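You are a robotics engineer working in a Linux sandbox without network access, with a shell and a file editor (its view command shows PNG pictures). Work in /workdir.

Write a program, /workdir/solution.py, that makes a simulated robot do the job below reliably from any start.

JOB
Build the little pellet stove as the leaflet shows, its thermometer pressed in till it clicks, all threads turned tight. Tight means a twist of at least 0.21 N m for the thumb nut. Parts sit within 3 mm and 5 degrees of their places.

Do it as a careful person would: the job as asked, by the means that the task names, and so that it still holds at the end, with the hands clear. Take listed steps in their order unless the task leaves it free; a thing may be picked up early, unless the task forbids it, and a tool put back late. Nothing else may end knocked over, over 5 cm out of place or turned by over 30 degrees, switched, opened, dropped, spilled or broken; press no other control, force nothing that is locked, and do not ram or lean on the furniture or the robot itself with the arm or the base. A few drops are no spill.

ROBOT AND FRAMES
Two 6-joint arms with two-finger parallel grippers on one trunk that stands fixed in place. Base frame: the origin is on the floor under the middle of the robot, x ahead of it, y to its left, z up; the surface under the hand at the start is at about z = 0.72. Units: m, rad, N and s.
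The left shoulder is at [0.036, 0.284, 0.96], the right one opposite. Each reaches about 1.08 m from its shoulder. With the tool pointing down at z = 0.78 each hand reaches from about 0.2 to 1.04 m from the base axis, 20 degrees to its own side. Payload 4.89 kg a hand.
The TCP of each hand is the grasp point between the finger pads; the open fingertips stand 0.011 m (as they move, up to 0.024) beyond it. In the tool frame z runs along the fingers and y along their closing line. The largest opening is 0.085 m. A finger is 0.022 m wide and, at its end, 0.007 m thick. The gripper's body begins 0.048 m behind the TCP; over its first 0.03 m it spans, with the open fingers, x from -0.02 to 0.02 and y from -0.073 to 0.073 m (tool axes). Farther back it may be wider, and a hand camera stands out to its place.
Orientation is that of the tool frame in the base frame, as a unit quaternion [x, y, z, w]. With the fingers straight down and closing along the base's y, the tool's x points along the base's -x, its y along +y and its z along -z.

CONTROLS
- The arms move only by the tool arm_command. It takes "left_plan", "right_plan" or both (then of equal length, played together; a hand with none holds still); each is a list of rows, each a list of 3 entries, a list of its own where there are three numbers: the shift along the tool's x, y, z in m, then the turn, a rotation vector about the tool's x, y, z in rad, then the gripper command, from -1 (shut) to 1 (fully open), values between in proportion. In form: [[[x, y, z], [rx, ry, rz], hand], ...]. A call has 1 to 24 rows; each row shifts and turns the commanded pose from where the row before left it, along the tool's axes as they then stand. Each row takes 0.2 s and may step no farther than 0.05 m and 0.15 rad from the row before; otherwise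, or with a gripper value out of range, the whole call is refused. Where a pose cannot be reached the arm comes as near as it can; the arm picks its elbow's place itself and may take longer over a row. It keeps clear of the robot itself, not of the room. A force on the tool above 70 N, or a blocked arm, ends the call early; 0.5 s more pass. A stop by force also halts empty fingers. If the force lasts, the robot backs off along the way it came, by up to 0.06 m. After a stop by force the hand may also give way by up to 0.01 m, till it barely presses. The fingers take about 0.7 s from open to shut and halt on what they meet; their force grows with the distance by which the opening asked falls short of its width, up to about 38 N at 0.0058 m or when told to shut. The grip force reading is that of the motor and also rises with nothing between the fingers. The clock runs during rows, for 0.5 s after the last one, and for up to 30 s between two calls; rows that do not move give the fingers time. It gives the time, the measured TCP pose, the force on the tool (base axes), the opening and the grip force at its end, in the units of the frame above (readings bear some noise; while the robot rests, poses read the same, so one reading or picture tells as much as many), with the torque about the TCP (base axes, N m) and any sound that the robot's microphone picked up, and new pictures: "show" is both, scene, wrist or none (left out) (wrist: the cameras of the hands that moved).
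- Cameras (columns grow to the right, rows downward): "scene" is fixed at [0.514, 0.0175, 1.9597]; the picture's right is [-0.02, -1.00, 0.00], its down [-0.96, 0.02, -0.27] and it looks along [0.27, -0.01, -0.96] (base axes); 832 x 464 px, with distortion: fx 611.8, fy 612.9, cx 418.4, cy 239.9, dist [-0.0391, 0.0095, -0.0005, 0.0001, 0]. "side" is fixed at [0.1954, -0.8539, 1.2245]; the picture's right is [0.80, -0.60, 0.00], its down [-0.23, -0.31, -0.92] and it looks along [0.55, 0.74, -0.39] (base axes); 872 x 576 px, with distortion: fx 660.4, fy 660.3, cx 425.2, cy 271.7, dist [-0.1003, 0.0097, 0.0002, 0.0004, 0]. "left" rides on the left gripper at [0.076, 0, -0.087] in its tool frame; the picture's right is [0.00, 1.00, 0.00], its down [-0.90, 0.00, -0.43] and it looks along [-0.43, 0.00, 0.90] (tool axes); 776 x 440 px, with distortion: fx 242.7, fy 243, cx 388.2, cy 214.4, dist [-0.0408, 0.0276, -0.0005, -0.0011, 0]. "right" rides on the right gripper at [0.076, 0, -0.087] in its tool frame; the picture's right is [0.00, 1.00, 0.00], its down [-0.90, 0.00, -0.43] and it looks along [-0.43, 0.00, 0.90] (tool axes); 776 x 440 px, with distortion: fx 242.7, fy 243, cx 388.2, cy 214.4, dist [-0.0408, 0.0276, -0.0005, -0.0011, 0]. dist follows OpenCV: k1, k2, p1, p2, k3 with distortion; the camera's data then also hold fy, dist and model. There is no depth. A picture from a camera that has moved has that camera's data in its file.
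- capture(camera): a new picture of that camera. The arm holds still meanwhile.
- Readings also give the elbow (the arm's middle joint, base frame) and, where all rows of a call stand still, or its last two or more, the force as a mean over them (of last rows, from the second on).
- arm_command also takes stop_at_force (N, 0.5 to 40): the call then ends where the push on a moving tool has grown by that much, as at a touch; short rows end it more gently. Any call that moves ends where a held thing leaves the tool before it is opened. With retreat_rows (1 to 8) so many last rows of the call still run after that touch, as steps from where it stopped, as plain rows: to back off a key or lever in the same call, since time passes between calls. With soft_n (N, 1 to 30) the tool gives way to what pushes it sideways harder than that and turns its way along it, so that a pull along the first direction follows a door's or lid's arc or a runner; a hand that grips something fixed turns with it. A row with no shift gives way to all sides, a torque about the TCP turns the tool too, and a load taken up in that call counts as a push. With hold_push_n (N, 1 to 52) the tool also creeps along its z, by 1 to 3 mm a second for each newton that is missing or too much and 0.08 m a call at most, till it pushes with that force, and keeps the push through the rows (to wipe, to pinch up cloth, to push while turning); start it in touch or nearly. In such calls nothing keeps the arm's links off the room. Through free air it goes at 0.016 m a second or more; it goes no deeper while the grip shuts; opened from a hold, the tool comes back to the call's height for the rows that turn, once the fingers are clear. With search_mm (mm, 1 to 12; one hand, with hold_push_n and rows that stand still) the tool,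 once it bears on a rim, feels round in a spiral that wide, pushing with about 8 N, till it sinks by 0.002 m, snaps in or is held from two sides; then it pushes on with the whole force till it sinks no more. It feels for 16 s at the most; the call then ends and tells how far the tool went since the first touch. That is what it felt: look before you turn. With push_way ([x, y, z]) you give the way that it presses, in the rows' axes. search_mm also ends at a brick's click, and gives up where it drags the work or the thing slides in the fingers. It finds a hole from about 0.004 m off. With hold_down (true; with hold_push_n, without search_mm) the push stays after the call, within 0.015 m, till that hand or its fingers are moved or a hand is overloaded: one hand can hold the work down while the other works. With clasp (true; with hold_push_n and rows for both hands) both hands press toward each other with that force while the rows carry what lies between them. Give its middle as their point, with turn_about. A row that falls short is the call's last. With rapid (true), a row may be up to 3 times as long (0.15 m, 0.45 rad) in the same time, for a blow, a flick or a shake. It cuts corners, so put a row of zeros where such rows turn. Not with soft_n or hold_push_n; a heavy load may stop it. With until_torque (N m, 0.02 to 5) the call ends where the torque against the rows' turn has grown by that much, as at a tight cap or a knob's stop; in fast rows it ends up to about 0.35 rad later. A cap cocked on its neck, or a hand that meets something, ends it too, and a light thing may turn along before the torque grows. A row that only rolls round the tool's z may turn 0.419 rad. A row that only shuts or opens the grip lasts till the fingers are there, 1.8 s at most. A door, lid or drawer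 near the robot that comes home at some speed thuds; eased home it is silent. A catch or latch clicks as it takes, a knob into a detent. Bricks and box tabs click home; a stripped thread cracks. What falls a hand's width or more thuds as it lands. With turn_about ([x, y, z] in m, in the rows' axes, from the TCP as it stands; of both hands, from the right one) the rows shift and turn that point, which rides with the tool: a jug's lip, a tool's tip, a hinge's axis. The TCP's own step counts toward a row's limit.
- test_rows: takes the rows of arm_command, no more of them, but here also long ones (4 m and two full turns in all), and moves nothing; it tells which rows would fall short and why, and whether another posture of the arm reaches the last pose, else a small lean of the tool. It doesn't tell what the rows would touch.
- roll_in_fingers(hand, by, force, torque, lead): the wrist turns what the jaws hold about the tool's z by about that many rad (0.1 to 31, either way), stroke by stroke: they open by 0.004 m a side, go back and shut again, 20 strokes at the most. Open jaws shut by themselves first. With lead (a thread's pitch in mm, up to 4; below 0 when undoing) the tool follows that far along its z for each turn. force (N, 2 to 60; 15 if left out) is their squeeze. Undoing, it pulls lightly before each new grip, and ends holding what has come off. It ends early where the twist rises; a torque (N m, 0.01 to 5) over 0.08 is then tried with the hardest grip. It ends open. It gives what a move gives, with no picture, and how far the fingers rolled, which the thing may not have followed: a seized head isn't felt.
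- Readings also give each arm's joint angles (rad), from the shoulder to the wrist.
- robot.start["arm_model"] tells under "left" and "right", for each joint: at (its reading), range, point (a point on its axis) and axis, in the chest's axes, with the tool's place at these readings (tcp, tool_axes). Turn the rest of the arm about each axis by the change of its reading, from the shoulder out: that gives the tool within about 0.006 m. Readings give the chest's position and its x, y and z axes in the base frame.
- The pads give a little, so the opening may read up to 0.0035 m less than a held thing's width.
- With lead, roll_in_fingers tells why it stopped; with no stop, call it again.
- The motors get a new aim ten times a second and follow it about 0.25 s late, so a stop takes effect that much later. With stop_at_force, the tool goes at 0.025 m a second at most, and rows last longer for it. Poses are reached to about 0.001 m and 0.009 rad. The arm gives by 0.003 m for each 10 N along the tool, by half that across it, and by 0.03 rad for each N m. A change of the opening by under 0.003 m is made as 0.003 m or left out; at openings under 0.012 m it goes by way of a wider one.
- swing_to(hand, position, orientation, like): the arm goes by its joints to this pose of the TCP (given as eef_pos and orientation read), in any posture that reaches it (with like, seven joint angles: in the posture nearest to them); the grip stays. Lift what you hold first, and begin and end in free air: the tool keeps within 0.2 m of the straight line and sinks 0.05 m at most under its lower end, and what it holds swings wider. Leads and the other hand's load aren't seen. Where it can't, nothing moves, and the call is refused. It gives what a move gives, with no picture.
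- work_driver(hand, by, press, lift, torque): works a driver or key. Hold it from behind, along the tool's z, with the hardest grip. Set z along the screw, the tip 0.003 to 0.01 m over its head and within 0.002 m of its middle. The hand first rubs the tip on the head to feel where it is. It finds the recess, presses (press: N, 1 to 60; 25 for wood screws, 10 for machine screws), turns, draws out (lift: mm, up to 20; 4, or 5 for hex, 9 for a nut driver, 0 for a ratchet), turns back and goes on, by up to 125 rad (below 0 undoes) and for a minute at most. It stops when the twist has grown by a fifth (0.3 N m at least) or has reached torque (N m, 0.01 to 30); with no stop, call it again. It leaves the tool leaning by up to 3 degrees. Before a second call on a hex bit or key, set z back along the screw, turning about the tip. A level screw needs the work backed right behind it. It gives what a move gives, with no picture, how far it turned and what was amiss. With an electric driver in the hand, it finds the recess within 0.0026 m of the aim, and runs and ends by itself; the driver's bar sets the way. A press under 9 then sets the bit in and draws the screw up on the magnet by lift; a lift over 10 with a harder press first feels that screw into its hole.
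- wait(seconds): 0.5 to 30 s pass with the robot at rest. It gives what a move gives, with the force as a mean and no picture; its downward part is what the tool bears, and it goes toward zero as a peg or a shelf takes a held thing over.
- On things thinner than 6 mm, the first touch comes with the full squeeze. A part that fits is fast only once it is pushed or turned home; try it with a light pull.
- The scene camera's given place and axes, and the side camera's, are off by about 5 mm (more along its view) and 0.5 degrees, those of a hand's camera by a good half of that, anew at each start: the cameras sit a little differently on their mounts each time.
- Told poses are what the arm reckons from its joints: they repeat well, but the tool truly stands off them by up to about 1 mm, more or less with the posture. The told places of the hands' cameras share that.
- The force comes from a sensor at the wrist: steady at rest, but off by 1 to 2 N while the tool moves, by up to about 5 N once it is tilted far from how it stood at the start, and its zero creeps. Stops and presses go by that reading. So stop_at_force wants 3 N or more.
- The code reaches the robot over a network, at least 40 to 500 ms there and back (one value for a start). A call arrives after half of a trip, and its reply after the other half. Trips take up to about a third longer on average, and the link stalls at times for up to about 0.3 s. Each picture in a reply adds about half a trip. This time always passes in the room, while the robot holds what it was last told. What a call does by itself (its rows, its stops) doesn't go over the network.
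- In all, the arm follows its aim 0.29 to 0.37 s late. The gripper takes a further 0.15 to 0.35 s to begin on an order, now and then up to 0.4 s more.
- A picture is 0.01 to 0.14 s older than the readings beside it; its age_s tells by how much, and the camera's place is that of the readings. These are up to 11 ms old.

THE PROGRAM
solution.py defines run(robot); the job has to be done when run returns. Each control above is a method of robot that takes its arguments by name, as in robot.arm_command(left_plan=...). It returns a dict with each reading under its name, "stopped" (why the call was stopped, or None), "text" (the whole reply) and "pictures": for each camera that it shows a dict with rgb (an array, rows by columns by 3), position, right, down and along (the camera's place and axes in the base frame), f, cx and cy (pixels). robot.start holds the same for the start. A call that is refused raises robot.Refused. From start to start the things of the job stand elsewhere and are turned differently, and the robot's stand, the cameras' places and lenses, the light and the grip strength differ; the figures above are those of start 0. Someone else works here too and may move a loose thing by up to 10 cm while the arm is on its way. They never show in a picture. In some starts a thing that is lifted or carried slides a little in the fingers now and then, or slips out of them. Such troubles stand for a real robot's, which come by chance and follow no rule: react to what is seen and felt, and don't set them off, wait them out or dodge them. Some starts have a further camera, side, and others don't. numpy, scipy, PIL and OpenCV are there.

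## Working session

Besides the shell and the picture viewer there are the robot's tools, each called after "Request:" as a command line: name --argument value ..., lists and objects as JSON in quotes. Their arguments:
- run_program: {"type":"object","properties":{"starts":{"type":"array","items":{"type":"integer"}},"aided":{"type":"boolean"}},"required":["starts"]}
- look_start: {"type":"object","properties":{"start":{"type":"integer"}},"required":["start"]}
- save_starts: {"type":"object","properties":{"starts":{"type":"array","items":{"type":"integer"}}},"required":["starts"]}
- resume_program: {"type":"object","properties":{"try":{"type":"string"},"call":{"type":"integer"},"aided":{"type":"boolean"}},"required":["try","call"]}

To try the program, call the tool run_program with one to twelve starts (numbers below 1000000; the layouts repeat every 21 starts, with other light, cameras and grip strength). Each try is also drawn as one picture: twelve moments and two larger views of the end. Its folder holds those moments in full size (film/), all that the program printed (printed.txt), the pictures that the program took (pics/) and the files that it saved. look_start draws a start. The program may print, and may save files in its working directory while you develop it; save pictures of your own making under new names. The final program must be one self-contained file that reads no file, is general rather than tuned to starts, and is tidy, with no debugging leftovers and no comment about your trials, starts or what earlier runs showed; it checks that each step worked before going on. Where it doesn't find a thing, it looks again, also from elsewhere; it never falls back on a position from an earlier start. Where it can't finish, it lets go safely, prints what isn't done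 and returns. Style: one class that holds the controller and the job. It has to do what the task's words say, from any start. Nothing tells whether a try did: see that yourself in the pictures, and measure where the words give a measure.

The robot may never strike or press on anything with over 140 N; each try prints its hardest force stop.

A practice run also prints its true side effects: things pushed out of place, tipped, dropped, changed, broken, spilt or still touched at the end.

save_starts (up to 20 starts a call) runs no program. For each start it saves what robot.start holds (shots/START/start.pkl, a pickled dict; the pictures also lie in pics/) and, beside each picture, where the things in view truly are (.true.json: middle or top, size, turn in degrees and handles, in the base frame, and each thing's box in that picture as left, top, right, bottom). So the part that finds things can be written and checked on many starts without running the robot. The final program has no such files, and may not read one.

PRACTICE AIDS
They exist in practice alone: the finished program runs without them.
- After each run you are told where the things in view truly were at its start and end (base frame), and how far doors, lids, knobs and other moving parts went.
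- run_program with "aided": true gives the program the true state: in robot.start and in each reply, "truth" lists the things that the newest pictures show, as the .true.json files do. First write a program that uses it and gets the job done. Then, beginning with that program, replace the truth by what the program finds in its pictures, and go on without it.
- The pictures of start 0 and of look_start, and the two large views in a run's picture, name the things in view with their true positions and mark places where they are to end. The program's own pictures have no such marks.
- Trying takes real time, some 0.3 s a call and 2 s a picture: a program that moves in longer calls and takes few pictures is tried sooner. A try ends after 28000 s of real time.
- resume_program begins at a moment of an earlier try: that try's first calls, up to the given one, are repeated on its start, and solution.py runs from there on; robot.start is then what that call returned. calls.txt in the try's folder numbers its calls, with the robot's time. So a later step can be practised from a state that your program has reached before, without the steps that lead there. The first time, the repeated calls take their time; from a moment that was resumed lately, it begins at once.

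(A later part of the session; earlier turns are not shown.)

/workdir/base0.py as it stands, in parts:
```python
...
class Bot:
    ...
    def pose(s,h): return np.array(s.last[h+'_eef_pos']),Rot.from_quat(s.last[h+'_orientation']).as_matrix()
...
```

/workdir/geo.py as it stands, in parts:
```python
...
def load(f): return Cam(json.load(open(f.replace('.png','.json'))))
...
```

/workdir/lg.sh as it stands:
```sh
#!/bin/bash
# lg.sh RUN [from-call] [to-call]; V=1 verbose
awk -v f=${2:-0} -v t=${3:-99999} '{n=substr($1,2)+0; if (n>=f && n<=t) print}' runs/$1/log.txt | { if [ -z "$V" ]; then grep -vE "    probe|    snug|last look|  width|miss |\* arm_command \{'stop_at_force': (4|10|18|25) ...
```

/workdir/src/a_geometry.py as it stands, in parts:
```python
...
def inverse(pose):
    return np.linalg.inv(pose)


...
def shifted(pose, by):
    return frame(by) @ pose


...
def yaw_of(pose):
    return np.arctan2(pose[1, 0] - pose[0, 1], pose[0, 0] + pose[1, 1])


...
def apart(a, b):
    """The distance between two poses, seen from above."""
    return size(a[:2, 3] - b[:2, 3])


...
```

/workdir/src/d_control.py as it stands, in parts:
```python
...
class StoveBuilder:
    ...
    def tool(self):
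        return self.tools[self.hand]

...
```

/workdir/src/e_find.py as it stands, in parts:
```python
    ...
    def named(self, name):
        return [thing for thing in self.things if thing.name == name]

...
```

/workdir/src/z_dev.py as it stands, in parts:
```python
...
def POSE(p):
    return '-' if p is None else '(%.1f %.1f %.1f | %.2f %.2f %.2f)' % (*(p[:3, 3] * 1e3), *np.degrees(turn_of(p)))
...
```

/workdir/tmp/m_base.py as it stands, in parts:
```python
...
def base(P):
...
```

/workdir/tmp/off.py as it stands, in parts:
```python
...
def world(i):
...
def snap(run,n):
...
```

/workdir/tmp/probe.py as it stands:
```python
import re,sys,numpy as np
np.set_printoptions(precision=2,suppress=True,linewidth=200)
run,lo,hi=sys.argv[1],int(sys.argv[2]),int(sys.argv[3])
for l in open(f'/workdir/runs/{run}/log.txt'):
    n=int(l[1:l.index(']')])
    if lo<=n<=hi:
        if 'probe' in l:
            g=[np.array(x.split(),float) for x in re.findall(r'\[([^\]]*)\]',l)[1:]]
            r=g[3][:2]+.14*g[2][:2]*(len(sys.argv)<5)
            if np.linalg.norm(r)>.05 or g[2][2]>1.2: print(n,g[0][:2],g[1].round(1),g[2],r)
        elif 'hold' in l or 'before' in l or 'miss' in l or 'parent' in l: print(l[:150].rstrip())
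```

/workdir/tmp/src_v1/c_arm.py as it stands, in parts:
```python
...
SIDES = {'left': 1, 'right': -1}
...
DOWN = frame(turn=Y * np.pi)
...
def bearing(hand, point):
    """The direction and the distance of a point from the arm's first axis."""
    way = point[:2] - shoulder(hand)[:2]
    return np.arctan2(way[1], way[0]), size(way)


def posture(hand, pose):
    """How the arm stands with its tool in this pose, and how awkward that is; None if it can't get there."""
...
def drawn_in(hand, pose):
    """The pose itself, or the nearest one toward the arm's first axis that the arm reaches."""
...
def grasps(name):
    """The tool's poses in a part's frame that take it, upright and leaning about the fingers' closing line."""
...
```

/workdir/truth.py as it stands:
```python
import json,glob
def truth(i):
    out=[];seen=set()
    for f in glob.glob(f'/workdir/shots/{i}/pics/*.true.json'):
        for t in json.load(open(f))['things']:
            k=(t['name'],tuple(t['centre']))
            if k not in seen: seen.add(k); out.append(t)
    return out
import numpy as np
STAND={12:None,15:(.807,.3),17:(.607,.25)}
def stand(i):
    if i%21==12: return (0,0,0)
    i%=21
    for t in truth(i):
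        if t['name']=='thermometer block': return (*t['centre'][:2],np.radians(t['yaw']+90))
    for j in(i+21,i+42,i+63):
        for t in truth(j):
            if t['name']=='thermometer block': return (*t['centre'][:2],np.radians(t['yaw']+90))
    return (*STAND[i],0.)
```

```bash
cd /workdir; W=170 ./lg.sh 023_start105 | grep -vE "hold |find .* of \[0\.[6-9]|parent|  lowered" | awk '{n=substr($1,2)+0; if (n>240) print}' | cut -c1-150 | head -110
```

```text
[309]   before release [ 1.23   1.743 11.968] 0.5
[314]   seat brick 0.79 0.75 [ 0.592  1.557 -0.256] 0.3 err [ 0.4 -1.  -0.3] yaw -89.0
[314] == checkpoint step 2 brick t 671.3 real 572
[314] take brick right lean 0 open 0.08
[412]   searched F [ 0.3 -0.5 -1.8] [ 0.794 -1.463  8.28 ]
[413]   before release [ 1.158 -1.4    8.193] 3.1
[418]   seat brick 0.92 0.98 [-0.865 -0.882 -1.102] 2.0 err [ 0.4 -1.4 -1.1] yaw -89.0
[418] == checkpoint step 3 brick t 859.8 real 703
[418] take guard right lean 0 open 0.033
[422]   both 0.66 (967.6 -330.3 726.0 | -0.26 -3.65 -8.08) err [ 1.  -1.  -0.1] tilt 3 yaw -98.0
[445]   before release [-0.544  0.426  0.32 ] 2.0
[450]   seat guard 0.93 0.94 [-0.418 -0.149 -0.499] 1.7 err [ 1.  -1.6 -0.5] tilt 2 yaw -89.0
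[450] == checkpoint step 4 guard t 924.5 real 764
[450] take grate right lean 0 open 0.033
[550]   searched F [-0.3 -0.4  1. ] [-1.651  0.688 -0.089]
[551]   before release [-1.522  0.572 -0.125] 1.0
[554]   seat grate 0.71 0.78 [-0.788  0.572 -0.062] 0.7 err [ 1.1 -1.4 -0.4] yaw -90.0
[554] == checkpoint step 5 grate t 1116.9 real 944
[557]   find base 0.41 of [0.41] (725.7 11.3 720.0 | 0.60) 
[557]   find base 0.41 of [0.41 0.4  0.19] (725.7 11.3 720.0 | 0.61) 
[557]   find base 0.41 of [0.41 0.41 0.29 0.4  0.08 0.08 0.09] (725.7 11.3 720.0 | 0.61) 
[557] take hood left lean 22 open 0.047
[565]    * arm_command {} stopped in row 6 (left hand): the held thing left the tool
[565] SETBACK the hood slipped out of the fingers
[565] == checkpoint setback t 1158.2 real 980
[568]   find base 0.42 of [0.42] (725.7 11.3 720.0 | 0.64) 
[568]   find base 0.42 of [0.42 0.42 0.29] (725.9 11.5 720.0 | 0.48) 
[568]   find base 0.42 of [0.42 0.42 0.42 0.06 0.08 0.06 0.06] (725.9 11.5 720.0 | 0.48) 
[568] search hood
[570] take hood left lean 15 open 0.047
[660]   before release [-0.216  1.026  0.465] 0.6
[665]   seat hood 0.75 0.8 [-0.211  0.768 -0.064] 0.5 err [-0.8 -2.1 -0.3] yaw -89.0
[665] == checkpoint step 6 hood t 1360.3 real 1169
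[665] take nut right lean 0 open 0.058
[670]   both 0.67 (583.3 -188.9 720.0 | -0.35) err [ 0.3 -0.9  0.5] yaw 89.0
[682]   before release [-0.18  -0.598  7.672] 0.2
[683]   rolled 18.326 [-0.195  0.704  4.571]
[684]   rolled 15.708 [-0.855  1.104  0.879]
[685]   rolled 3.979 [ 0.384 -0.78  -0.232]
[690]   seat nut 0.74 0.8 [ 0.685 -0.539 -1.408] 1.1 err [ 1.1 -1.2 -0.9] yaw 86.0
[690] == checkpoint step 7 nut t 1578.2 real 1396
[690] take nut left lean 7 open 0.058
[696]   backing out None
[697] take nut left lean 7 open 0.058
[699]   find nut 0.01 of [0.01] (828.0 473.0 720.0 | -0.35) err [-37.  -21.    0.5] yaw -100.0
[699]   find nut 0.00 of [] - 
[699]   find nut 0.69 of [0.01 0.69] (863.5 491.5 720.0 | -0.35) err [-1.5 -2.5  0.5] yaw -100.0
[699] take nut left lean 15 open 0.058
[703]   both 0.69 (863.7 491.8 720.0 | -0.35) err [-1.3 -2.2  0.5] yaw -100.0
[707] park nut (866.5 430.0 720.0 | -30.35)
[715] take nut left lean 0 open 0.058
[719]   both 0.65 (864.7 428.6 720.0 | -30.35) err [-0.3 -2.4  0.5] yaw -130.0
[732]   searched F [-0.2  1.1  0.9] [ 0.766 -1.594  5.785]
[733]   before release [ 1.011 -1.94   6.058] 0.9
[734]   rolled 18.326 [-3.747  1.749  3.122]
[735]   rolled 15.708 [-2.36   1.05   1.279]
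[736]   rolled 3.962 [ 2.351 -0.98   0.269]
[741]   seat nut 0.82 0.83 [-0.507  0.07   0.051] 2.3 err [-1.3 -1.7  0.5] yaw 169.0
[741] == checkpoint step 8 nut t 1883.8 real 1742
[741] take thermometer left lean 0 open 0.064
[759]   before release [-0.701  0.08  25.683] 0.2
[767]   searched F [1.2 0.8 1.3] [2.656 0.149 9.381]
[768]   before release [2.519 0.287 9.556] 0.7
[774]   pressed 15 6.2 [-2.6  0.4 15.6] []
[775]   pressed 25 5.4 [-2.5  0.5 24.1] []
[776]   pressed 35 -1.7 [-7.   2.6 35.1] ['heard: snap']
[782]   seat thermometer 0.8 0.79 [ 1.571 -0.391  0.866] 1.3 err [-0.8 -1.5  2. ] yaw -90.0
[782] == checkpoint step 9 thermometer t 1978.1 real 1852
[785]   find base 0.59 of [0.59] (728.2 11.9 720.0 | 0.67) 
[785] take front right lean 7 open 0.079
[848]   before release [-0.2    1.792  1.027] 2.0
[853]   seat front 0.74 0.79 [ 0.63   1.365 -0.236] 3.1 err [ 0.5 -1.1 -0.7] tilt 3 yaw -89.0
[853] == checkpoint step 10 front t 2116.3 real 1993
[853] take hopper left lean 0 open 0.085
[856]   find hopper 0.55 of [0.55] (638.6 251.9 720.0 | -0.35) err [-0.4 -2.1  0.6] yaw -155.0
[862]    * arm_command {} stopped in row 5 (left hand): the held thing left the tool
[862] SETBACK the hopper slipped out of the fingers
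[862] == checkpoint setback t 2138.1 real 2008
[863] search hopper
[865]   find hopper 0.20 of [0.16 0.2  0.09] (636.4 287.0 720.0 | -0.35) err [ 13.4 -28.    0.6] tilt 90 yaw -158.0
[867]   find hopper 0.11 of [0.1  0.11 0.  ] (741.4 268.3 720.0 | -0.35) err [118.4 -46.7   0.6] tilt 90 yaw -158.0
[869]   find hopper 0.00 of [] - 
[871]   find hopper 0.10 of [0.1  0.07 0.15] (610.9 314.8 720.0 | -0.35) err [-12.1  -0.2   0.6] tilt 90 yaw -158.0
[873]   find hopper 0.00 of [] - 
[876]   find hopper 0.13 of [0.13] (420.2 -61.4 720.0 | -0.35) err [-202.8 -376.4    0.6] tilt 90 yaw -158.0
[878]   find hopper 0.06 of [0.06] (989.1 106.6 720.0 | -0.35) err [ 366.1 -208.4    0.6] tilt 90 yaw -158.0
[881]   find hopper 0.13 of [0.13] (1231.0 37.0 720.0 | -0.35) err [ 608.  -278.     0.6] tilt 90 yaw -158.0
[883]   find hopper 0.00 of [] - 
[886]   find hopper 0.14 of [0.14 0.11] (1234.1 -36.7 720.0 | -0.35) err [ 611.1 -351.7    0.6] tilt 90 yaw -158.0
[888]   find hopper 0.00 of [] - 
[890]   find hopper 0.19 of [0.19 0.07] (1005.6 -586.3 720.0 | -0.35) err [ 382.6 -901.3    0.6] tilt 90 yaw -158.0
[892]   find hopper 0.24 of [0.24 0.07 0.23] (1230.6 -581.5 720.0 | -0.35) err [ 607.6 -896.5    0.6] tilt 90 yaw -158.0
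[892] SETBACK the hopper is nowhere to be seen
[892] == checkpoint setback t 2211.9 real 2062
[893] search hopper
[895]   find hopper 0.19 of [0.15 0.19 0.09] (636.4 287.0 720.0 | -0.35) err [ 13.4 -28.    0.6] tilt 90 yaw -158.0
[897]   find hopper 0.10 of [0.1  0.   0.09] (617.5 302.2 720.0 | -0.35) err [ -5.5 -12.8   0.6] tilt 90 yaw -158.0
[899]   find hopper 0.05 of [0.05] (716.4 177.4 720.0 | -0.35) err [  93.4 -137.6    0.6] tilt 90 yaw -158.0
[901]   find hopper 0.12 of [0.11 0.12 0.22] (608.1 321.8 720.0 | -0.35) err [-14.9   6.8   0.6] tilt 90 yaw -158.0
[903]   find hopper 0.00 of [] - 
[906]   find hopper 0.15 of [0.15] (434.7 -75.3 720.0 | -0.35) err [-188.3 -390.3    0.6] tilt 90 yaw -158.0
[908]   find hopper 0.06 of [0.06] (990.8 104.7 720.0 | -0.35) err [ 367.8 -210.3    0.6] tilt 90 yaw -158.0
[911]   find hopper 0.00 of [] - 
[913]   find hopper 0.12 of [0.12] (1227.0 539.3 720.0 | -0.35) err [604.  224.3   0.6] tilt 90 yaw -158.0
[916]   find hopper 0.12 of [0.12 0.1  0.11] (1234.9 -36.6 720.0 | -0.35) err [ 611.9 -351.6    0.6] tilt 90 yaw -158.0
[918]   find hopper 0.20 of [0.2  0.09] (779.8 -583.2 720.0 | -0.35) err [ 156.8 -898.2    0.6] tilt 90 yaw -158.0
[920]   find hopper 0.20 of [0.2] (1004.9 -586.9 720.0 | -0.35) err [ 381.9 -901.9    0.6] tilt 90 yaw -158.0
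[922]   find hopper 0.26 of [0.26 0.19 0.08] (1232.2 -583.5 720.0 | -0.35) err [ 609.2 -898.5    0.6] tilt 90 yaw -158.0
[922] SETBACK the hopper is nowhere to be seen
[922] == checkpoint setback t 2287.8 real 2116
```

```bash
cd /workdir; F='hold |find .* of \[0\.[6-9]|parent|  lowered'; echo 107; W=150 ./lg.sh 023_start107 100 | grep -vE "$F" | head -70; echo 112; W=150 ./lg.sh 023_start112 30 330 | grep -vE "$F" | head -60
```

```text
107
[192]   searched F [-0.5  0.6 -2.2] [4.392 0.345 5.862]
[194]   before release [5.497 0.277 6.191] 4.4
[278]   searched F [ 0.   0.3 -1.3] [-0.761  0.29   0.489]
[279]   before release [-0.549  0.515  0.616] 1.3
[284]   seat brick 0.99 0.99 [-0.213  0.335 -0.762] 0.3 err [-1.5 -1.1 -0.8] yaw -90.0
[284] == checkpoint step 0 brick t 661.9 real 572
[284] take brick left lean 0 open 0.08
[363]   searched F [-0.4 -0.3 -2.5] [-0.195  0.794  2.832]
[364]   before release [0.517 0.439 3.445] 2.7
[369]   seat brick 0.98 0.99 [ 0.529  0.247 -0.686] 0.6 err [-1.1 -0.3 -0.7] yaw 90.0
[369] == checkpoint step 1 brick t 841.6 real 698
[369] take brick right lean 0 open 0.08
[431]   before release [-0.529  1.671  7.545] 0.1
[436]   seat brick 0.62 0.77 [ 0.293  0.056 -0.476] 2.6 err [-1.6 -1.8 -0.5] yaw -90.0
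[436] == checkpoint step 2 brick t 977.4 real 801
[436] take brick right lean 0 open 0.08
[444]    * arm_command {} stopped in row 7 (right hand): the held thing left the tool
[444] SETBACK the brick slipped out of the fingers
[444] == checkpoint setback t 998.1 real 817
[445] search brick
[447] take brick right lean 0 open 0.08
[522]   before release [-3.262  0.365 12.199] 0.5
[527]   seat brick 0.35 0.97 [-3.183 -0.028  6.176] 4.7 err [-1.1 -0.7 -0.9] tilt 5 yaw -90.0
[527] SETBACK the brick does not sit right
[527] == checkpoint setback t 1166.8 real 957
[528] take brick left lean 0 open 0.08
[591]   before release [-3.644  0.457 11.696] 2.3
[596]   seat brick 0.45 0.93 [-3.542  0.756  5.659] 4.9 err [-1.6  0.2 -1.4] tilt 5 yaw -90.0
[596] SETBACK the brick does not sit right
[596] == checkpoint setback t 1303.3 real 1058
[597] SETBACK the brick is out of reach
[597] == checkpoint setback t 1305.2 real 2455
[598] SETBACK the brick is out of reach
[598] == checkpoint setback t 1336.3 real 3724
112
[34] calibrated left 4 0.76 (-0.3 2.9 -0.4 | 0.00 0.01 0.01) (835.4 -19.4 720.0 | -0.06)
[34] == checkpoint survey t 104.3 real 126
[34] work place 0.49 (732.0 -37.5 720.0 | -0.06) ['brick', 'hopper', 'nut', 'thermometer']
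[34] take brick right lean 0 open 0.08
[41] park brick (577.5 -295.2 720.0 | -90.17)
[49] take hopper right lean 0 open 0.085
[51]   find hopper 0.52 of [0.52] (596.0 -23.9 720.0 | -0.18) err [0.  1.1 0.6] yaw -5.0
[51]   find hopper 0.53 of [0.53 0.11 0.12] (596.0 -23.9 720.0 | -0.18) err [0.  1.1 0.6] yaw -5.0
[51]   find hopper 0.53 of [0.52 0.53 0.09 0.11] (596.0 -23.9 720.0 | -0.18) err [0.  1.1 0.6] yaw -5.0
[55] park hopper (498.4 -15.0 720.0 | -0.18)
[63]   find hopper 0.55 of [0.55] (497.0 -16.2 720.0 | -0.18) err [-0.   0.8  0.6] yaw -4.0
[63] take nut right lean 0 open 0.058
[67]   both 0.7 (608.6 -153.3 720.0 | -0.18) err [-0.4  0.7  0.5] yaw -3.0
[71] park nut (518.0 -155.0 720.0 | -0.18)
[79] take thermometer left lean 0 open 0.064
[96]   before release [-1.009  0.584  4.121] 1.6
[103]   before release [0.122 0.146 4.417] 0.2
[111]   searched F [-0.4  0.2  1.5] [0.881 0.274 4.453]
[113]   before release [ 0.942 -0.013  4.467] 0.5
[114] SETBACK the thermometer does not go into its place
[114] == checkpoint setback t 277.4 real 277
[115] work place 0.11 (732.0 -37.5 720.0 | -0.06) []
[115] take base right lean 0 open 0.034
[119] SETBACK the base is out of reach
[119] == checkpoint setback t 294.0 real 295
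[120] work place 5.0 (834.7 -18.3 720.0 | 0.08) []
[120] == checkpoint near t 296.6 real 299
[209]   before release [-6.343  1.504  3.481] 75.1
[243]   before release [0.879 3.499 3.381] 75.1
[320]   before release [-5.617 -0.143  3.583] 75.1
[321] SETBACK the brick does not go into its place
[321] == checkpoint setback t 624.9 real 573
```

```bash
cd /workdir; F='hold |find .* of \[0\.[6-9]|parent|  lowered'; echo 113; W=150 ./lg.sh 023_start113 225 | grep -vE "$F" | head -12; echo 117; W=150 ./lg.sh 023_start117 20 | grep -vE "$F|rolled|pressed|checkpoint set" | head -130
```

```text
113
[243]   before release [ 1.048  1.662 12.302] 0.3
[248]   seat brick 0.83 0.76 [0.599 1.35  0.153] 0.6 err [ 0.9 -1.2  0.2] yaw 91.0
[248] == checkpoint step 2 brick t 571.0 real 490
[248] take brick right lean 0 open 0.08
[274]   before release [ 0.22   1.715 10.671] 0.4
[279]   seat brick 0.57 0.58 [0.276 2.922 0.083] 0.9 err [ 0.8 -0.2  0.1] yaw -89.0
[279] == checkpoint step 3 brick t 633.1 real 541
[279] SETBACK the guard is out of reach
[279] == checkpoint setback t 633.1 real 706
[280] SETBACK the guard is out of reach
[280] == checkpoint setback t 664.3 real 881
[281] SETBACK the guard is out of reach
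117
[26] calibrated right 4 0.71 (1.7 0.3 -0.3 | -0.02 0.09 0.01) (576.7 -604.6 720.0 | -45.20)
[26] == checkpoint survey t 88.7 real 113
[26] work place 0.0 (576.7 -604.6 720.0 | -45.20) []
[26] == checkpoint near t 88.7 real 115
[26] take brick right lean 0 open 0.08
[103]   before release [-0.876  0.645  3.698] 0.2
[108]   seat brick 0.98 0.98 [-0.698  0.493  0.199] 0.4 err [0.7 0.4 0.2] yaw 45.0
[108] == checkpoint step 0 brick t 229.0 real 234
[108] take brick right lean 0 open 0.08
[208]   searched F [-0.4 -0.1 -1.1] [-0.339 -0.618  0.332]
[209]   before release [-0.509 -0.302  0.428] 1.3
[214]   seat brick 0.98 0.98 [-0.62  -0.505  0.333] 0.6 err [-0.1 -0.2  0.3] yaw -135.0
[214] == checkpoint step 1 brick t 406.4 real 402
[214] take brick right lean 0 open 0.08
[310]   before release [-2.887  1.37  12.465] 0.3
[315]   seat brick 0.34 0.79 [-3.482  1.853  6.495] 5.8 err [ 0.7  0.2 -0.6] tilt 5 yaw -135.0
[315] SETBACK the brick does not sit right
[316] take brick right lean 0 open 0.08
[353]   before release [ 1.974  1.487 12.431] 0.3
[358]   seat brick 0.26 0.91 [2.887 1.261 6.784] 4.6 err [ 0.1 -0.1 -0.3] tilt 5 yaw -135.0
[358] SETBACK the brick does not sit right
[359] take brick right lean 0 open 0.08
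[388]   before release [ 1.269  0.875 11.439] 0.3
[393]   seat brick 0.59 0.75 [ 0.721  1.207 -1.18 ] 2.0 err [ 0.9 -0.4 -1.2] yaw -135.0
[393] == checkpoint step 2 brick t 706.3 real 648
[393] take brick right lean 0 open 0.08
[419]   before release [ 0.102 -0.961 11.527] 0.3
[424]   seat brick 0.85 0.87 [ 0.008 -1.118  0.022] 3.1 err [0.5 0.5 0. ] yaw -135.0
[424] == checkpoint step 3 brick t 761.6 real 689
[424] take guard right lean 0 open 0.033
[428]   find guard 0.59 of [0.59] (394.5 -918.4 726.0 | -1.37 -2.89 -50.58) err [-0.4  0.7 -0. ] tilt 3 yaw -140.0
[428]   both 0.57 (394.8 -919.2 726.0 | -1.48 -3.15 -50.28) err [-0.1  0.  -0. ] tilt 3 yaw -140.0
[446] SETBACK row 1 steps farther than a row can; nothing moved
[473]   before release [0.397 0.547 1.481] 1.8
[478]   seat guard 0.93 0.92 [-1.63  -0.277  0.381] 3.5 err [-1.   0.2  0.3] tilt 6 yaw 45.0
[478] == checkpoint step 4 guard t 859.6 real 786
[478] take grate right lean 0 open 0.033
[498] SETBACK row 1 steps farther than a row can; nothing moved
[507] take grate right lean 0 open 0.033
[538]   before release [-0.484 -0.72   0.739] 0.2
[543]   seat grate 0.58 0.72 [-0.858 -1.619  1.686] 0.8 err [0.6 0.7 1.4] yaw -135.0
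[543] == checkpoint step 5 grate t 976.5 real 895
[545]   find base 0.49 of [0.49] (575.8 -604.3 720.0 | -45.65) 
[545]   find base 0.51 of [0.51 0.2  0.23] (575.8 -604.4 720.0 | -45.59) 
[545]   find base 0.51 of [0.49 0.51 0.2  0.23 0.09 0.09 0.04] (575.8 -604.4 720.0 | -45.59) 
[545] take hood right lean 0 open 0.047
[620]   before release [ 3.472  1.971 20.612] 0.2
[705]   before release [ 3.465  0.335 19.595] 0.2
[787]   before release [ 3.199  2.072 19.309] 0.3
[788] SETBACK the hood does not go into its place
[798]   find base 0.48 of [0.48] (575.9 -604.3 720.0 | -45.64) 
[798]   find base 0.48 of [0.48 0.23 0.25] (575.9 -604.2 720.0 | -45.65) 
[798]   find base 0.48 of [0.48 0.48 0.09 0.23 0.08 0.08 0.02] (575.9 -604.3 720.0 | -45.64) 
[798] take hood right lean 0 open 0.047
[887]   searched F [ 0.2 -0.2 -3.6] [ 1.949 -1.313 14.602]
[889]   before release [-1.713 -1.149 15.151] 3.9
[974]   before release [ 2.572  2.86  19.431] 0.4
[1073]   before release [-0.253 -0.177  0.473] 0.3
[1078]   seat hood 0.77 0.79 [-0.386 -0.179 -0.   ] 0.4 err [ 0.6  0.2 -0.3] yaw -135.0
[1078] == checkpoint step 6 hood t 1898.1 real 1819
[1078] take nut right lean 0 open 0.058
[1082]   both 0.57 (619.0 -233.6 720.0 | -45.25) err [ 1.  -0.6  0.5] yaw -176.0
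[1095]   searched F [-0.2 -0.9  0.5] [1.675 0.182 6.063]
[1096]   before release [1.766 0.457 6.182] 0.4
[1104]   seat nut 0.82 0.82 [ 0.593 -0.367 -0.322] 0.9 err [0.7 0.3 0.2] yaw 115.0
[1104] == checkpoint step 7 nut t 2114.3 real 2052
[1104] take nut right lean 22 open 0.058
[1108]   both 0.7 (1052.1 -341.8 720.0 | -45.25) err [ 1.1 -0.8  0.5] yaw 144.0
[1112] park nut (965.0 -336.6 720.0 | -45.25)
[1120] take nut right lean 0 open 0.058
[1124]   both 0.69 (962.7 -336.5 720.0 | -45.25) err [ 0.7 -0.5  0.5] yaw 144.0
[1137]   searched F [0.1 0.6 1.5] [1.266 0.785 6.651]
[1138]   before release [1.296 0.707 6.659] 0.2
[1146]   seat nut 0.81 0.8 [ 0.753  0.32  -0.422] 0.0 err [0.4 0.8 0.1] yaw 98.0
[1146] == checkpoint step 8 nut t 2365.2 real 2352
[1146] take thermometer right lean 0 open 0.064
[1148] take thermometer right lean 0 open 0.064
[1162]   searched F [-0.4 -0.2  2.4] [ 1.417 -1.107  6.569]
[1163]   before release [ 1.382 -1.034  6.567] 0.4
[1177]   seat thermometer 0.81 0.82 [ 0.832 -0.075  1.214] 0.3 err [0.3 0.5 2.3] yaw -128.0
[1177] == checkpoint step 9 thermometer t 2432.8 real 2429
[1179]   find base 0.59 of [0.59] (576.1 -604.4 720.0 | -45.21) 
[1179] take front right lean 0 open 0.079
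[1181]   find front 0.58 of [0.58] (434.7 -967.0 725.5 | -1.86 -3.96 -50.35) err [ 0.4 -0.2 -0.2] tilt 4 yaw -140.0
[1204]   before release [ 1.688 -0.356  0.077] 2.5
[1209]   seat front 0.82 0.82 [1.017 0.974 0.263] 2.7 err [ 0.7 -0.3 -0.2] tilt 3 yaw -135.0
[1209] == checkpoint step 10 front t 2496.3 real 2498
[1209] take hopper right lean 0 open 0.085
[1211]   find hopper 0.47 of [0.47] (636.7 -106.3 720.0 | -45.25) err [1.7 0.7 0.6] yaw 137.0
[1211]   find hopper 0.47 of [0.47 0.07 0.12] (636.7 -106.3 720.0 | -45.25) err [1.7 0.7 0.6] yaw 137.0
[1211]   find hopper 0.47 of [0.47 0.47 0.1  0.07] (636.7 -106.3 720.0 | -45.25) err [1.7 0.7 0.6] yaw 137.0
[1226]   searched F [-2.  -2.   7.8] [ 0.236 -0.174  0.143]
[1227]   before release [ 0.165 -0.147  0.102] 1.6
[1232]   seat hopper 0.72 0.74 [-0.574 -0.857 -0.418] 0.7 err [0.4 0.3 0.2] yaw 94.0
[1232] == checkpoint step 11 hopper t 2558.6 real 2584
[1232] take lid right lean 0 open 0.049
[1247]   before release [0.07  0.373 0.538] 0.2
[1252]   seat lid 0.94 0.96 [-0.515  0.154  0.549] 0.5 err [-0.1  0.6 -1.2] yaw 87.0
[1252] == checkpoint step 12 lid t 2600.5 real 2621
[1252] take chimney right lean 7 open 0.056
[1254]   find chimney 0.58 of [0.58] (939.8 -197.2 720.0 | -45.25) err [ 0.8 -0.2  0. ] yaw 51.0
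[1266]   searched F [-0.4  0.1  1.2] [ 1.712 -0.242 -1.418]
[1267]   before release [ 3.304  0.339 -0.732] 0.3
[1272]   seat chimney 0.93 0.9 [-0.188  0.893  0.421] 1.2 err [-0.2  0.7  0.4] yaw 22.0
[1272] == checkpoint step 13 chimney t 2648.2 real 2681
[1272] take cowl right lean 0 open 0.084
[1274]   find cowl 0.53 of [0.53] (822.2 -127.6 720.0 | -45.25) err [ 1.3 -0.6  0. ] yaw -164.0
[1274]   find cowl 0.53 of [0.53 0.52 0.12] (822.2 -127.6 720.0 | -45.25) err [ 1.3 -0.6  0. ] yaw -164.0
[1274]   find cowl 0.53 of [0.53 0.53 0.52 0.05] (822.2 -127.6 720.0 | -45.25) err [ 1.3 -0.6  0. ] yaw -164.0
[1286]   before release [0.512 0.446 0.976] 0.2
[1291]   seat cowl 0.86 0.88 [0.241 0.749 0.296] 1.2 err [ 0.5 -0.3 -0.7] yaw 151.0
[1291] == checkpoint step 14 cowl t 2690.1 real 2722
[1291] back (0.3 -0.8 0.0 | -0.02)
```

```bash
cd /workdir; V=1 W=200 ./lg.sh 023_start117 436 478 | grep -v probe; V=1 W=200 ./lg.sh 023_start117 490 498; ./py tmp/probe.py 023_start117 555 790 | cut -c1-110 | head -50
```

```text
[436]   hold 0.39 (-0.0 -0.3 -0.0 | -0.05) 0.20 (-0.4 -0.3 -1.0 | -0.00 0.13 -0.04) F [-0.4 -0.2 -2.8]
[436]   parent base 0.48 (-0.2 -0.0 0.0 | 0.04)
[441]   hold 0.45 (-0.0 -0.2 -0.0 | -0.05) 0.24 (-0.4 -0.4 -0.9 | -0.00 0.15 -0.04) F [ 0.1 -0.5 -2.5]
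[441]   parent base 0.51 (-0.1 0.0 0.0 | 0.04)
[446] SETBACK row 1 steps farther than a row can; nothing moved
[446] == checkpoint setback t 799.7 real 722
[451]   hold 0.56 (0.0 0.1 0.0 | 0.04) 0.72 (-0.9 0.3 -0.7 | 0.00 -1.58 0.05) F [-0.7  0.1 -2.2]
[451]   parent base 0.65 (0.2 0.6 0.0 | 0.03)
[453]   hold 0.58 (-0.0 0.0 -0.0 | -0.00 -0.01 0.03) 0.54 (-1.8 0.0 -2.3 | -0.00 -2.15 0.04) F [-0.4  0.  -1.6]
[453]   parent base 0.58 (-0.1 -0.0 0.0 | -0.04)
[455]     miss (-0.0 0.5 0.4 | 0.14 0.05 0.20)
[471]     snug [0.43  0.507 1.668] [ 0.3 -1.5 -0.1]
[472]    * arm_command {'stop_at_force': 4} stopped in row 4 (right hand): force
[472]   lowered F [-0.1  0.3  0. ] M [-0.03 -0.08  0.  ] [0.549 0.548 1.479]
[473]   hold 0.58 (0.0 0.1 -0.0 | 0.01) 0.59 (1.2 0.1 1.0 | 0.00 0.73 0.01) F [0.6 0.2 0. ]
[473]   before release [0.397 0.547 1.481] 1.8
[478]   parent base 0.66 (0.1 0.1 0.0 | -0.03)
[478]   seat guard 0.93 0.92 [-1.63  -0.277  0.381] 3.5 err [-1.   0.2  0.3] tilt 6 yaw 45.0
[478] == checkpoint step 4 guard t 859.6 real 786
[478] take grate right lean 0 open 0.033
[493]   hold 0.62 (-0.1 0.0 -0.0 | 0.00 -0.01 0.00) 0.62 (-0.1 0.0 0.0 | 0.00 -0.08 0.00) F [-0.1  0.5 -1.9]
[493]   parent base 0.47 (0.0 -0.2 0.0 | 0.02)
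[498] SETBACK row 1 steps farther than a row can; nothing moved
[498] == checkpoint setback t 892.7 real 817
[556]   hold 0.42 (-0.1 0.0 0.1 | 0.01 -0.02 0.00) 0.47 (-0.3 0.2 0.8 | -0.02 -0.33 0.02) F [-0.1 -0.2 -6.8]
[557]     miss (0.3 -0.4 -0.4 | -0.34 -0.22 0.18)
[620]   hold 0.44 (0.0 0.0 0.1 | -0.00 -0.01 -0.00) 0.46 (-0.1 0.2 0.8 | -0.02 -0.21 0.02) F [-0.1 -0.1 -5.4]
[620]   before release [ 3.472  1.971 20.612] 0.2
[623]   hold 0.45 (0.1 0.0 0.1 | -0.00 0.02 -0.00) 0.44 (-0.1 0.2 0.7 | -0.02 0.00 0.02) F [ 0.4  0.1 -8.2]
[624]     miss (0.2 0.3 0.2 | 0.09 -0.03 0.19)
649 [-2. -2.] [ 0.  -2.7 20.2] [1.  0.8 1.9] [0.11 0.11]
652 [1. 1.] [-0.3  1.6 20.6] [-0.7  0.3  2.9] [-0.2  -0.05]
656 [0. 1.] [-0.8  0.8 19.6] [-0.6 -0.9  1.3] [-0.12 -0.29]
658 [0. 2.] [-1.4  1.9 20.5] [ 0.4 -0.4 -0.2] [-0.05 -0.03]
660 [2. 0.] [ 1.4  1.3 20.7] [-0.4 -0.3  0. ] [-0.05 -0.03]
662 [2. 0.] [ 1.5  1.1 20.5] [-0.9 -0.8  3.3] [-0.19 -0.16]
664 [2. 1.] [ 0.2  2.5 20.6] [-0.4 -0.3  1.5] [-0.19 -0.11]
673 [-2.  1.] [-1.9 -0.4 22.5] [ 0.  -0.5 -0.3] [ 0.07 -0.08]
679 [-2.  2.] [-2.2  0.7 25.4] [-0.4 -0.6  0. ] [ 0.09 -0.16]
[705]   hold 0.46 (0.1 0.1 0.2 | -0.01 0.02 -0.00) 0.59 (-0.2 0.2 1.0 | -0.03 0.03 0.02) F [-0.4  0.4 -5.9]
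[705]   before release [ 3.465  0.335 19.595] 0.2
[708]   hold 0.63 (0.0 0.1 0.2 | -0.01 -0.02 0.01) 0.65 (0.1 0.1 0.3 | -0.01 -0.13 0.03) F [ 0.1  0.5 -7.4]
[711]     miss (-0.2 -0.4 -0.5 | 0.07 -0.18 -0.25)
715 [0. 0.] [-1.   0.1 26. ] [ 0.5 -1.2  0.4] [ 0.11 -0.16]
716 [0. 0.] [-0.8 -0.1 24.7] [ 0.  -1.3  0.9] [ 0.1  -0.12]
718 [-1. -1.] [-0.7 -2.2 25.9] [-0.1 -1.1  0.7] [ 0.06 -0.1 ]
783 [2. 2.] [ 1.1  2.9 39.4] [-0.3 -0.2  1.3] [-0.   -0.02]
[787]   hold 0.67 (0.1 0.2 0.1 | -0.03 0.01 0.03) 0.69 (0.2 0.2 0.3 | -0.03 0.11 0.03) F [-1.1  0.7 -5. ]
[787]   before release [ 3.199  2.072 19.309] 0.3
```

```bash
cd /workdir; sed -n '428,452p' runs/023_start117/calls.txt | tr '\n' ';'; cat > tmp/t.py <<'EOF'
from off import *
for n in (428,431,436,441,451,453,480,484,493):
    try: b,v=snap('023_start117',n)
    except FileNotFoundError: continue
    a=posture(b.hand,b.tool)
    print(n,b.hand,POSE(b.tool),'yaw',np.degrees(yaw_of(b.tool@DOWN)).round(1),a and (round(a.roll,2),round(a.elbow,2)), b.load and POSE(inverse(b.base.pose)@b.load.pose))
EOF
./py tmp/t.py; ls runs/023_start117/snaps | grep -E "^04[2-9].*pkl" | tr '\n' ' '; python3 - <<'EOF'
import pickle
s=pickle.load(open('/workdir/shots/0/start.pkl','rb'))
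for j in s['arm_model']['right']['joints'] if isinstance(s['arm_model']['right'],dict) and 'joints' in s['arm_model']['right'] else [s['arm_model']['right']]: print(j)
EOF
```

```text
428 771.7 s arm_command;429 774.0 s arm_command;430 776.7 s arm_command;431 777.8 s arm_command;432 779.7 s arm_command;433 782.2 s arm_command;434 788.2 s arm_command;435 789.3 s arm_command;436 790.4 s arm_command;437 791.8 s arm_command;438 792.7 s arm_command;439 793.6 s arm_command;440 794.5 s arm_command;441 795.6 s arm_command;442 797.0 s arm_command;443 797.9 s arm_command;444 798.8 s arm_command;445 799.7 s arm_command;446 801.9 s arm_command;447 807.6 s arm_command;448 813.4 s arm_command;449 814.5 s arm_command;450 815.7 s arm_command;451 817.8 s arm_command;452 818.9 s arm_command;428 right (351.1 -945.0 856.8 | 166.16 60.70 1.06) yaw -139.9 (np.float64(-1.15), np.float64(1.86)) None
431 right (354.2 -948.4 787.0 | 166.40 60.01 1.95) yaw -140.3 (np.float64(-1.15), np.float64(1.89)) None
436 right (298.5 -583.2 897.9 | 157.79 -85.90 0.00) yaw 122.9 None (-162.5 -192.9 116.9 | -0.15 -0.36 -101.91)
441 right (299.1 -582.9 896.7 | -157.40 86.61 -1.08) yaw 122.4 None (-161.7 -191.3 116.0 | 0.88 0.06 -102.42)
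451 right (652.9 -608.7 850.4 | -67.94 165.80 -2.33) yaw 44.6 (np.float64(1.3), np.float64(1.77)) (58.9 1.6 69.2 | -2.63 -0.26 179.77)
453 right (652.9 -611.5 832.5 | 68.56 -165.40 3.58) yaw 45.0 (np.float64(1.3), np.float64(1.77)) (60.9 -0.9 52.3 | 2.77 -0.23 -179.79)
480 right (269.7 -909.9 833.6 | 166.56 67.63 0.18) yaw -135.8 (np.float64(-0.95), np.float64(2.03)) None
493 right (286.9 -612.5 843.1 | -152.20 94.36 -1.43) yaw 116.4 None (-209.5 -234.2 77.9 | 0.93 1.23 -108.50)
0422.pkl 0424.pkl 0426.pkl 0428.pkl 0431.pkl 0436.pkl 0441.pkl 0451.pkl 0453.pkl 0473.pkl 0476.pkl 0478.pkl 0480.pkl 0483.pkl 0488.pkl 0493.pkl {'at': [-0.13963, 0.06318, 0.0, 1.82509, 1.88932, 1.57115, -0.13788], 'range': [[-2.96706, 2.96706], [-1.65806, 1.95477], [0.0, 0.0], [0.03491, 2.86234], [-1.15192, 4.76475], [-2.96706, 2.96706], [-3.05433, 3.05433]], 'point': [[0.06, -0.42, 0.0], [0.0792, -0.2833, 0.0], [0.0792, -0.2833, 0.0], [0.0876, -0.4168, 0.4242], [0.4563, -0.4686, 0.3018], [0.474, -0.3429, 0.3018], [0.5731, -0.3568, 0.2019]], 'axis': [[0.0, 0.0, 1.0], [0.1391, 0.9903, 0.0], [0.0, 0.0, 0.0], [0.1391, 0.9903, 0.0], [-0.1391, -0.9903, 0.0], [-0.9903, 0.1391, -0.001], [0.001, -0.0006, -1.0]], 'slides': [False, False, False, False, False, False, False], 'tcp': [0.5733, -0.3569, 0.0598], 'tool_axes': [[-1.0, 0.0017, -0.001], [0.0017, 1.0, -0.0006], [0.001, -0.0006, -1.0]]}
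```

```bash
cd /workdir; cat > tmp/t.py <<'EOF'
from off import *
for i in range(21):
    b=world(i)
    if not b.named('guard'): print(i,'none'); continue
    g=b.named('guard')[0]; out=[]
    best=9
    for gr in grasps('guard'):
        if gr.lean>0.6: continue
        for hand in SIDES:
            T=g.pose@gr.pose
            if bearing(hand,T[:3,3])[1]>1.1: continue
            d=max(apart(drawn_in(hand,P),P) if posture(hand,drawn_in(hand,P)) else 9 for P in (T,shifted(T,Z*.03)))
            best=min(best,d)
    print(i,POSE(g.pose),'short by',round(best*1e3), 'radius',round(bearing('right',g.pose[:3,3])[1],3))
EOF
./py tmp/t.py
```

```text
0 (966.3 -328.2 726.0 | -0.21 -3.00 -8.00) short by 0 radius 0.911
1 (995.4 -190.1 726.0 | -0.13 -3.00 -5.00) short by 0 radius 0.963
2 (916.3 -276.2 726.0 | -0.24 -2.99 -9.00) short by 0 radius 0.868
3 (949.3 -278.3 726.0 | -0.31 -2.99 -12.00) short by 0 radius 0.901
4 (962.3 -260.5 726.0 | -0.52 -2.97 -20.00) short by 0 radius 0.916
5 (935.4 -232.9 726.0 | 0.08 -3.00 3.00) short by 0 radius 0.895
6 (958.3 -329.7 726.0 | 0.31 -2.99 12.00) short by 0 radius 0.903
7 (911.3 -282.4 726.0 | -0.47 -2.98 -18.00) short by 0 radius 0.862
8 (1004.4 -251.0 726.0 | -0.03 -3.00 -1.00) short by 10 radius 0.959
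9 (922.3 -299.6 726.0 | 0.47 -2.98 18.00) short by 0 radius 0.871
10 (978.3 -255.4 726.0 | -0.45 -2.98 -17.00) short by 0 radius 0.933
11 (988.4 -280.2 726.0 | -0.18 -3.00 -7.00) short by 0 radius 0.939
12 (394.9 -919.0 726.0 | -1.31 -2.81 -49.99) short by 0 radius 0.601
13 (957.3 -266.6 726.0 | 0.50 -2.97 19.00) short by 0 radius 0.91
14 (955.4 -281.0 726.0 | 0.03 -3.00 1.00) short by 0 radius 0.906
15 (1019.3 -193.6 726.0 | 0.50 -2.97 19.00) short by 50 radius 0.986
16 (980.4 -214.0 726.0 | 0.05 -3.00 2.00) short by 0 radius 0.943
17 (835.4 -203.1 726.0 | -0.16 -3.00 -6.00) short by 0 radius 0.805
18 (911.3 -279.5 726.0 | 0.58 -2.96 21.99) short by 0 radius 0.863
19 (975.3 -234.8 726.0 | 0.21 -3.00 8.00) short by 0 radius 0.934
20 (969.4 -210.9 726.0 | 0.13 -3.00 5.00) short by 0 radius 0.933
```

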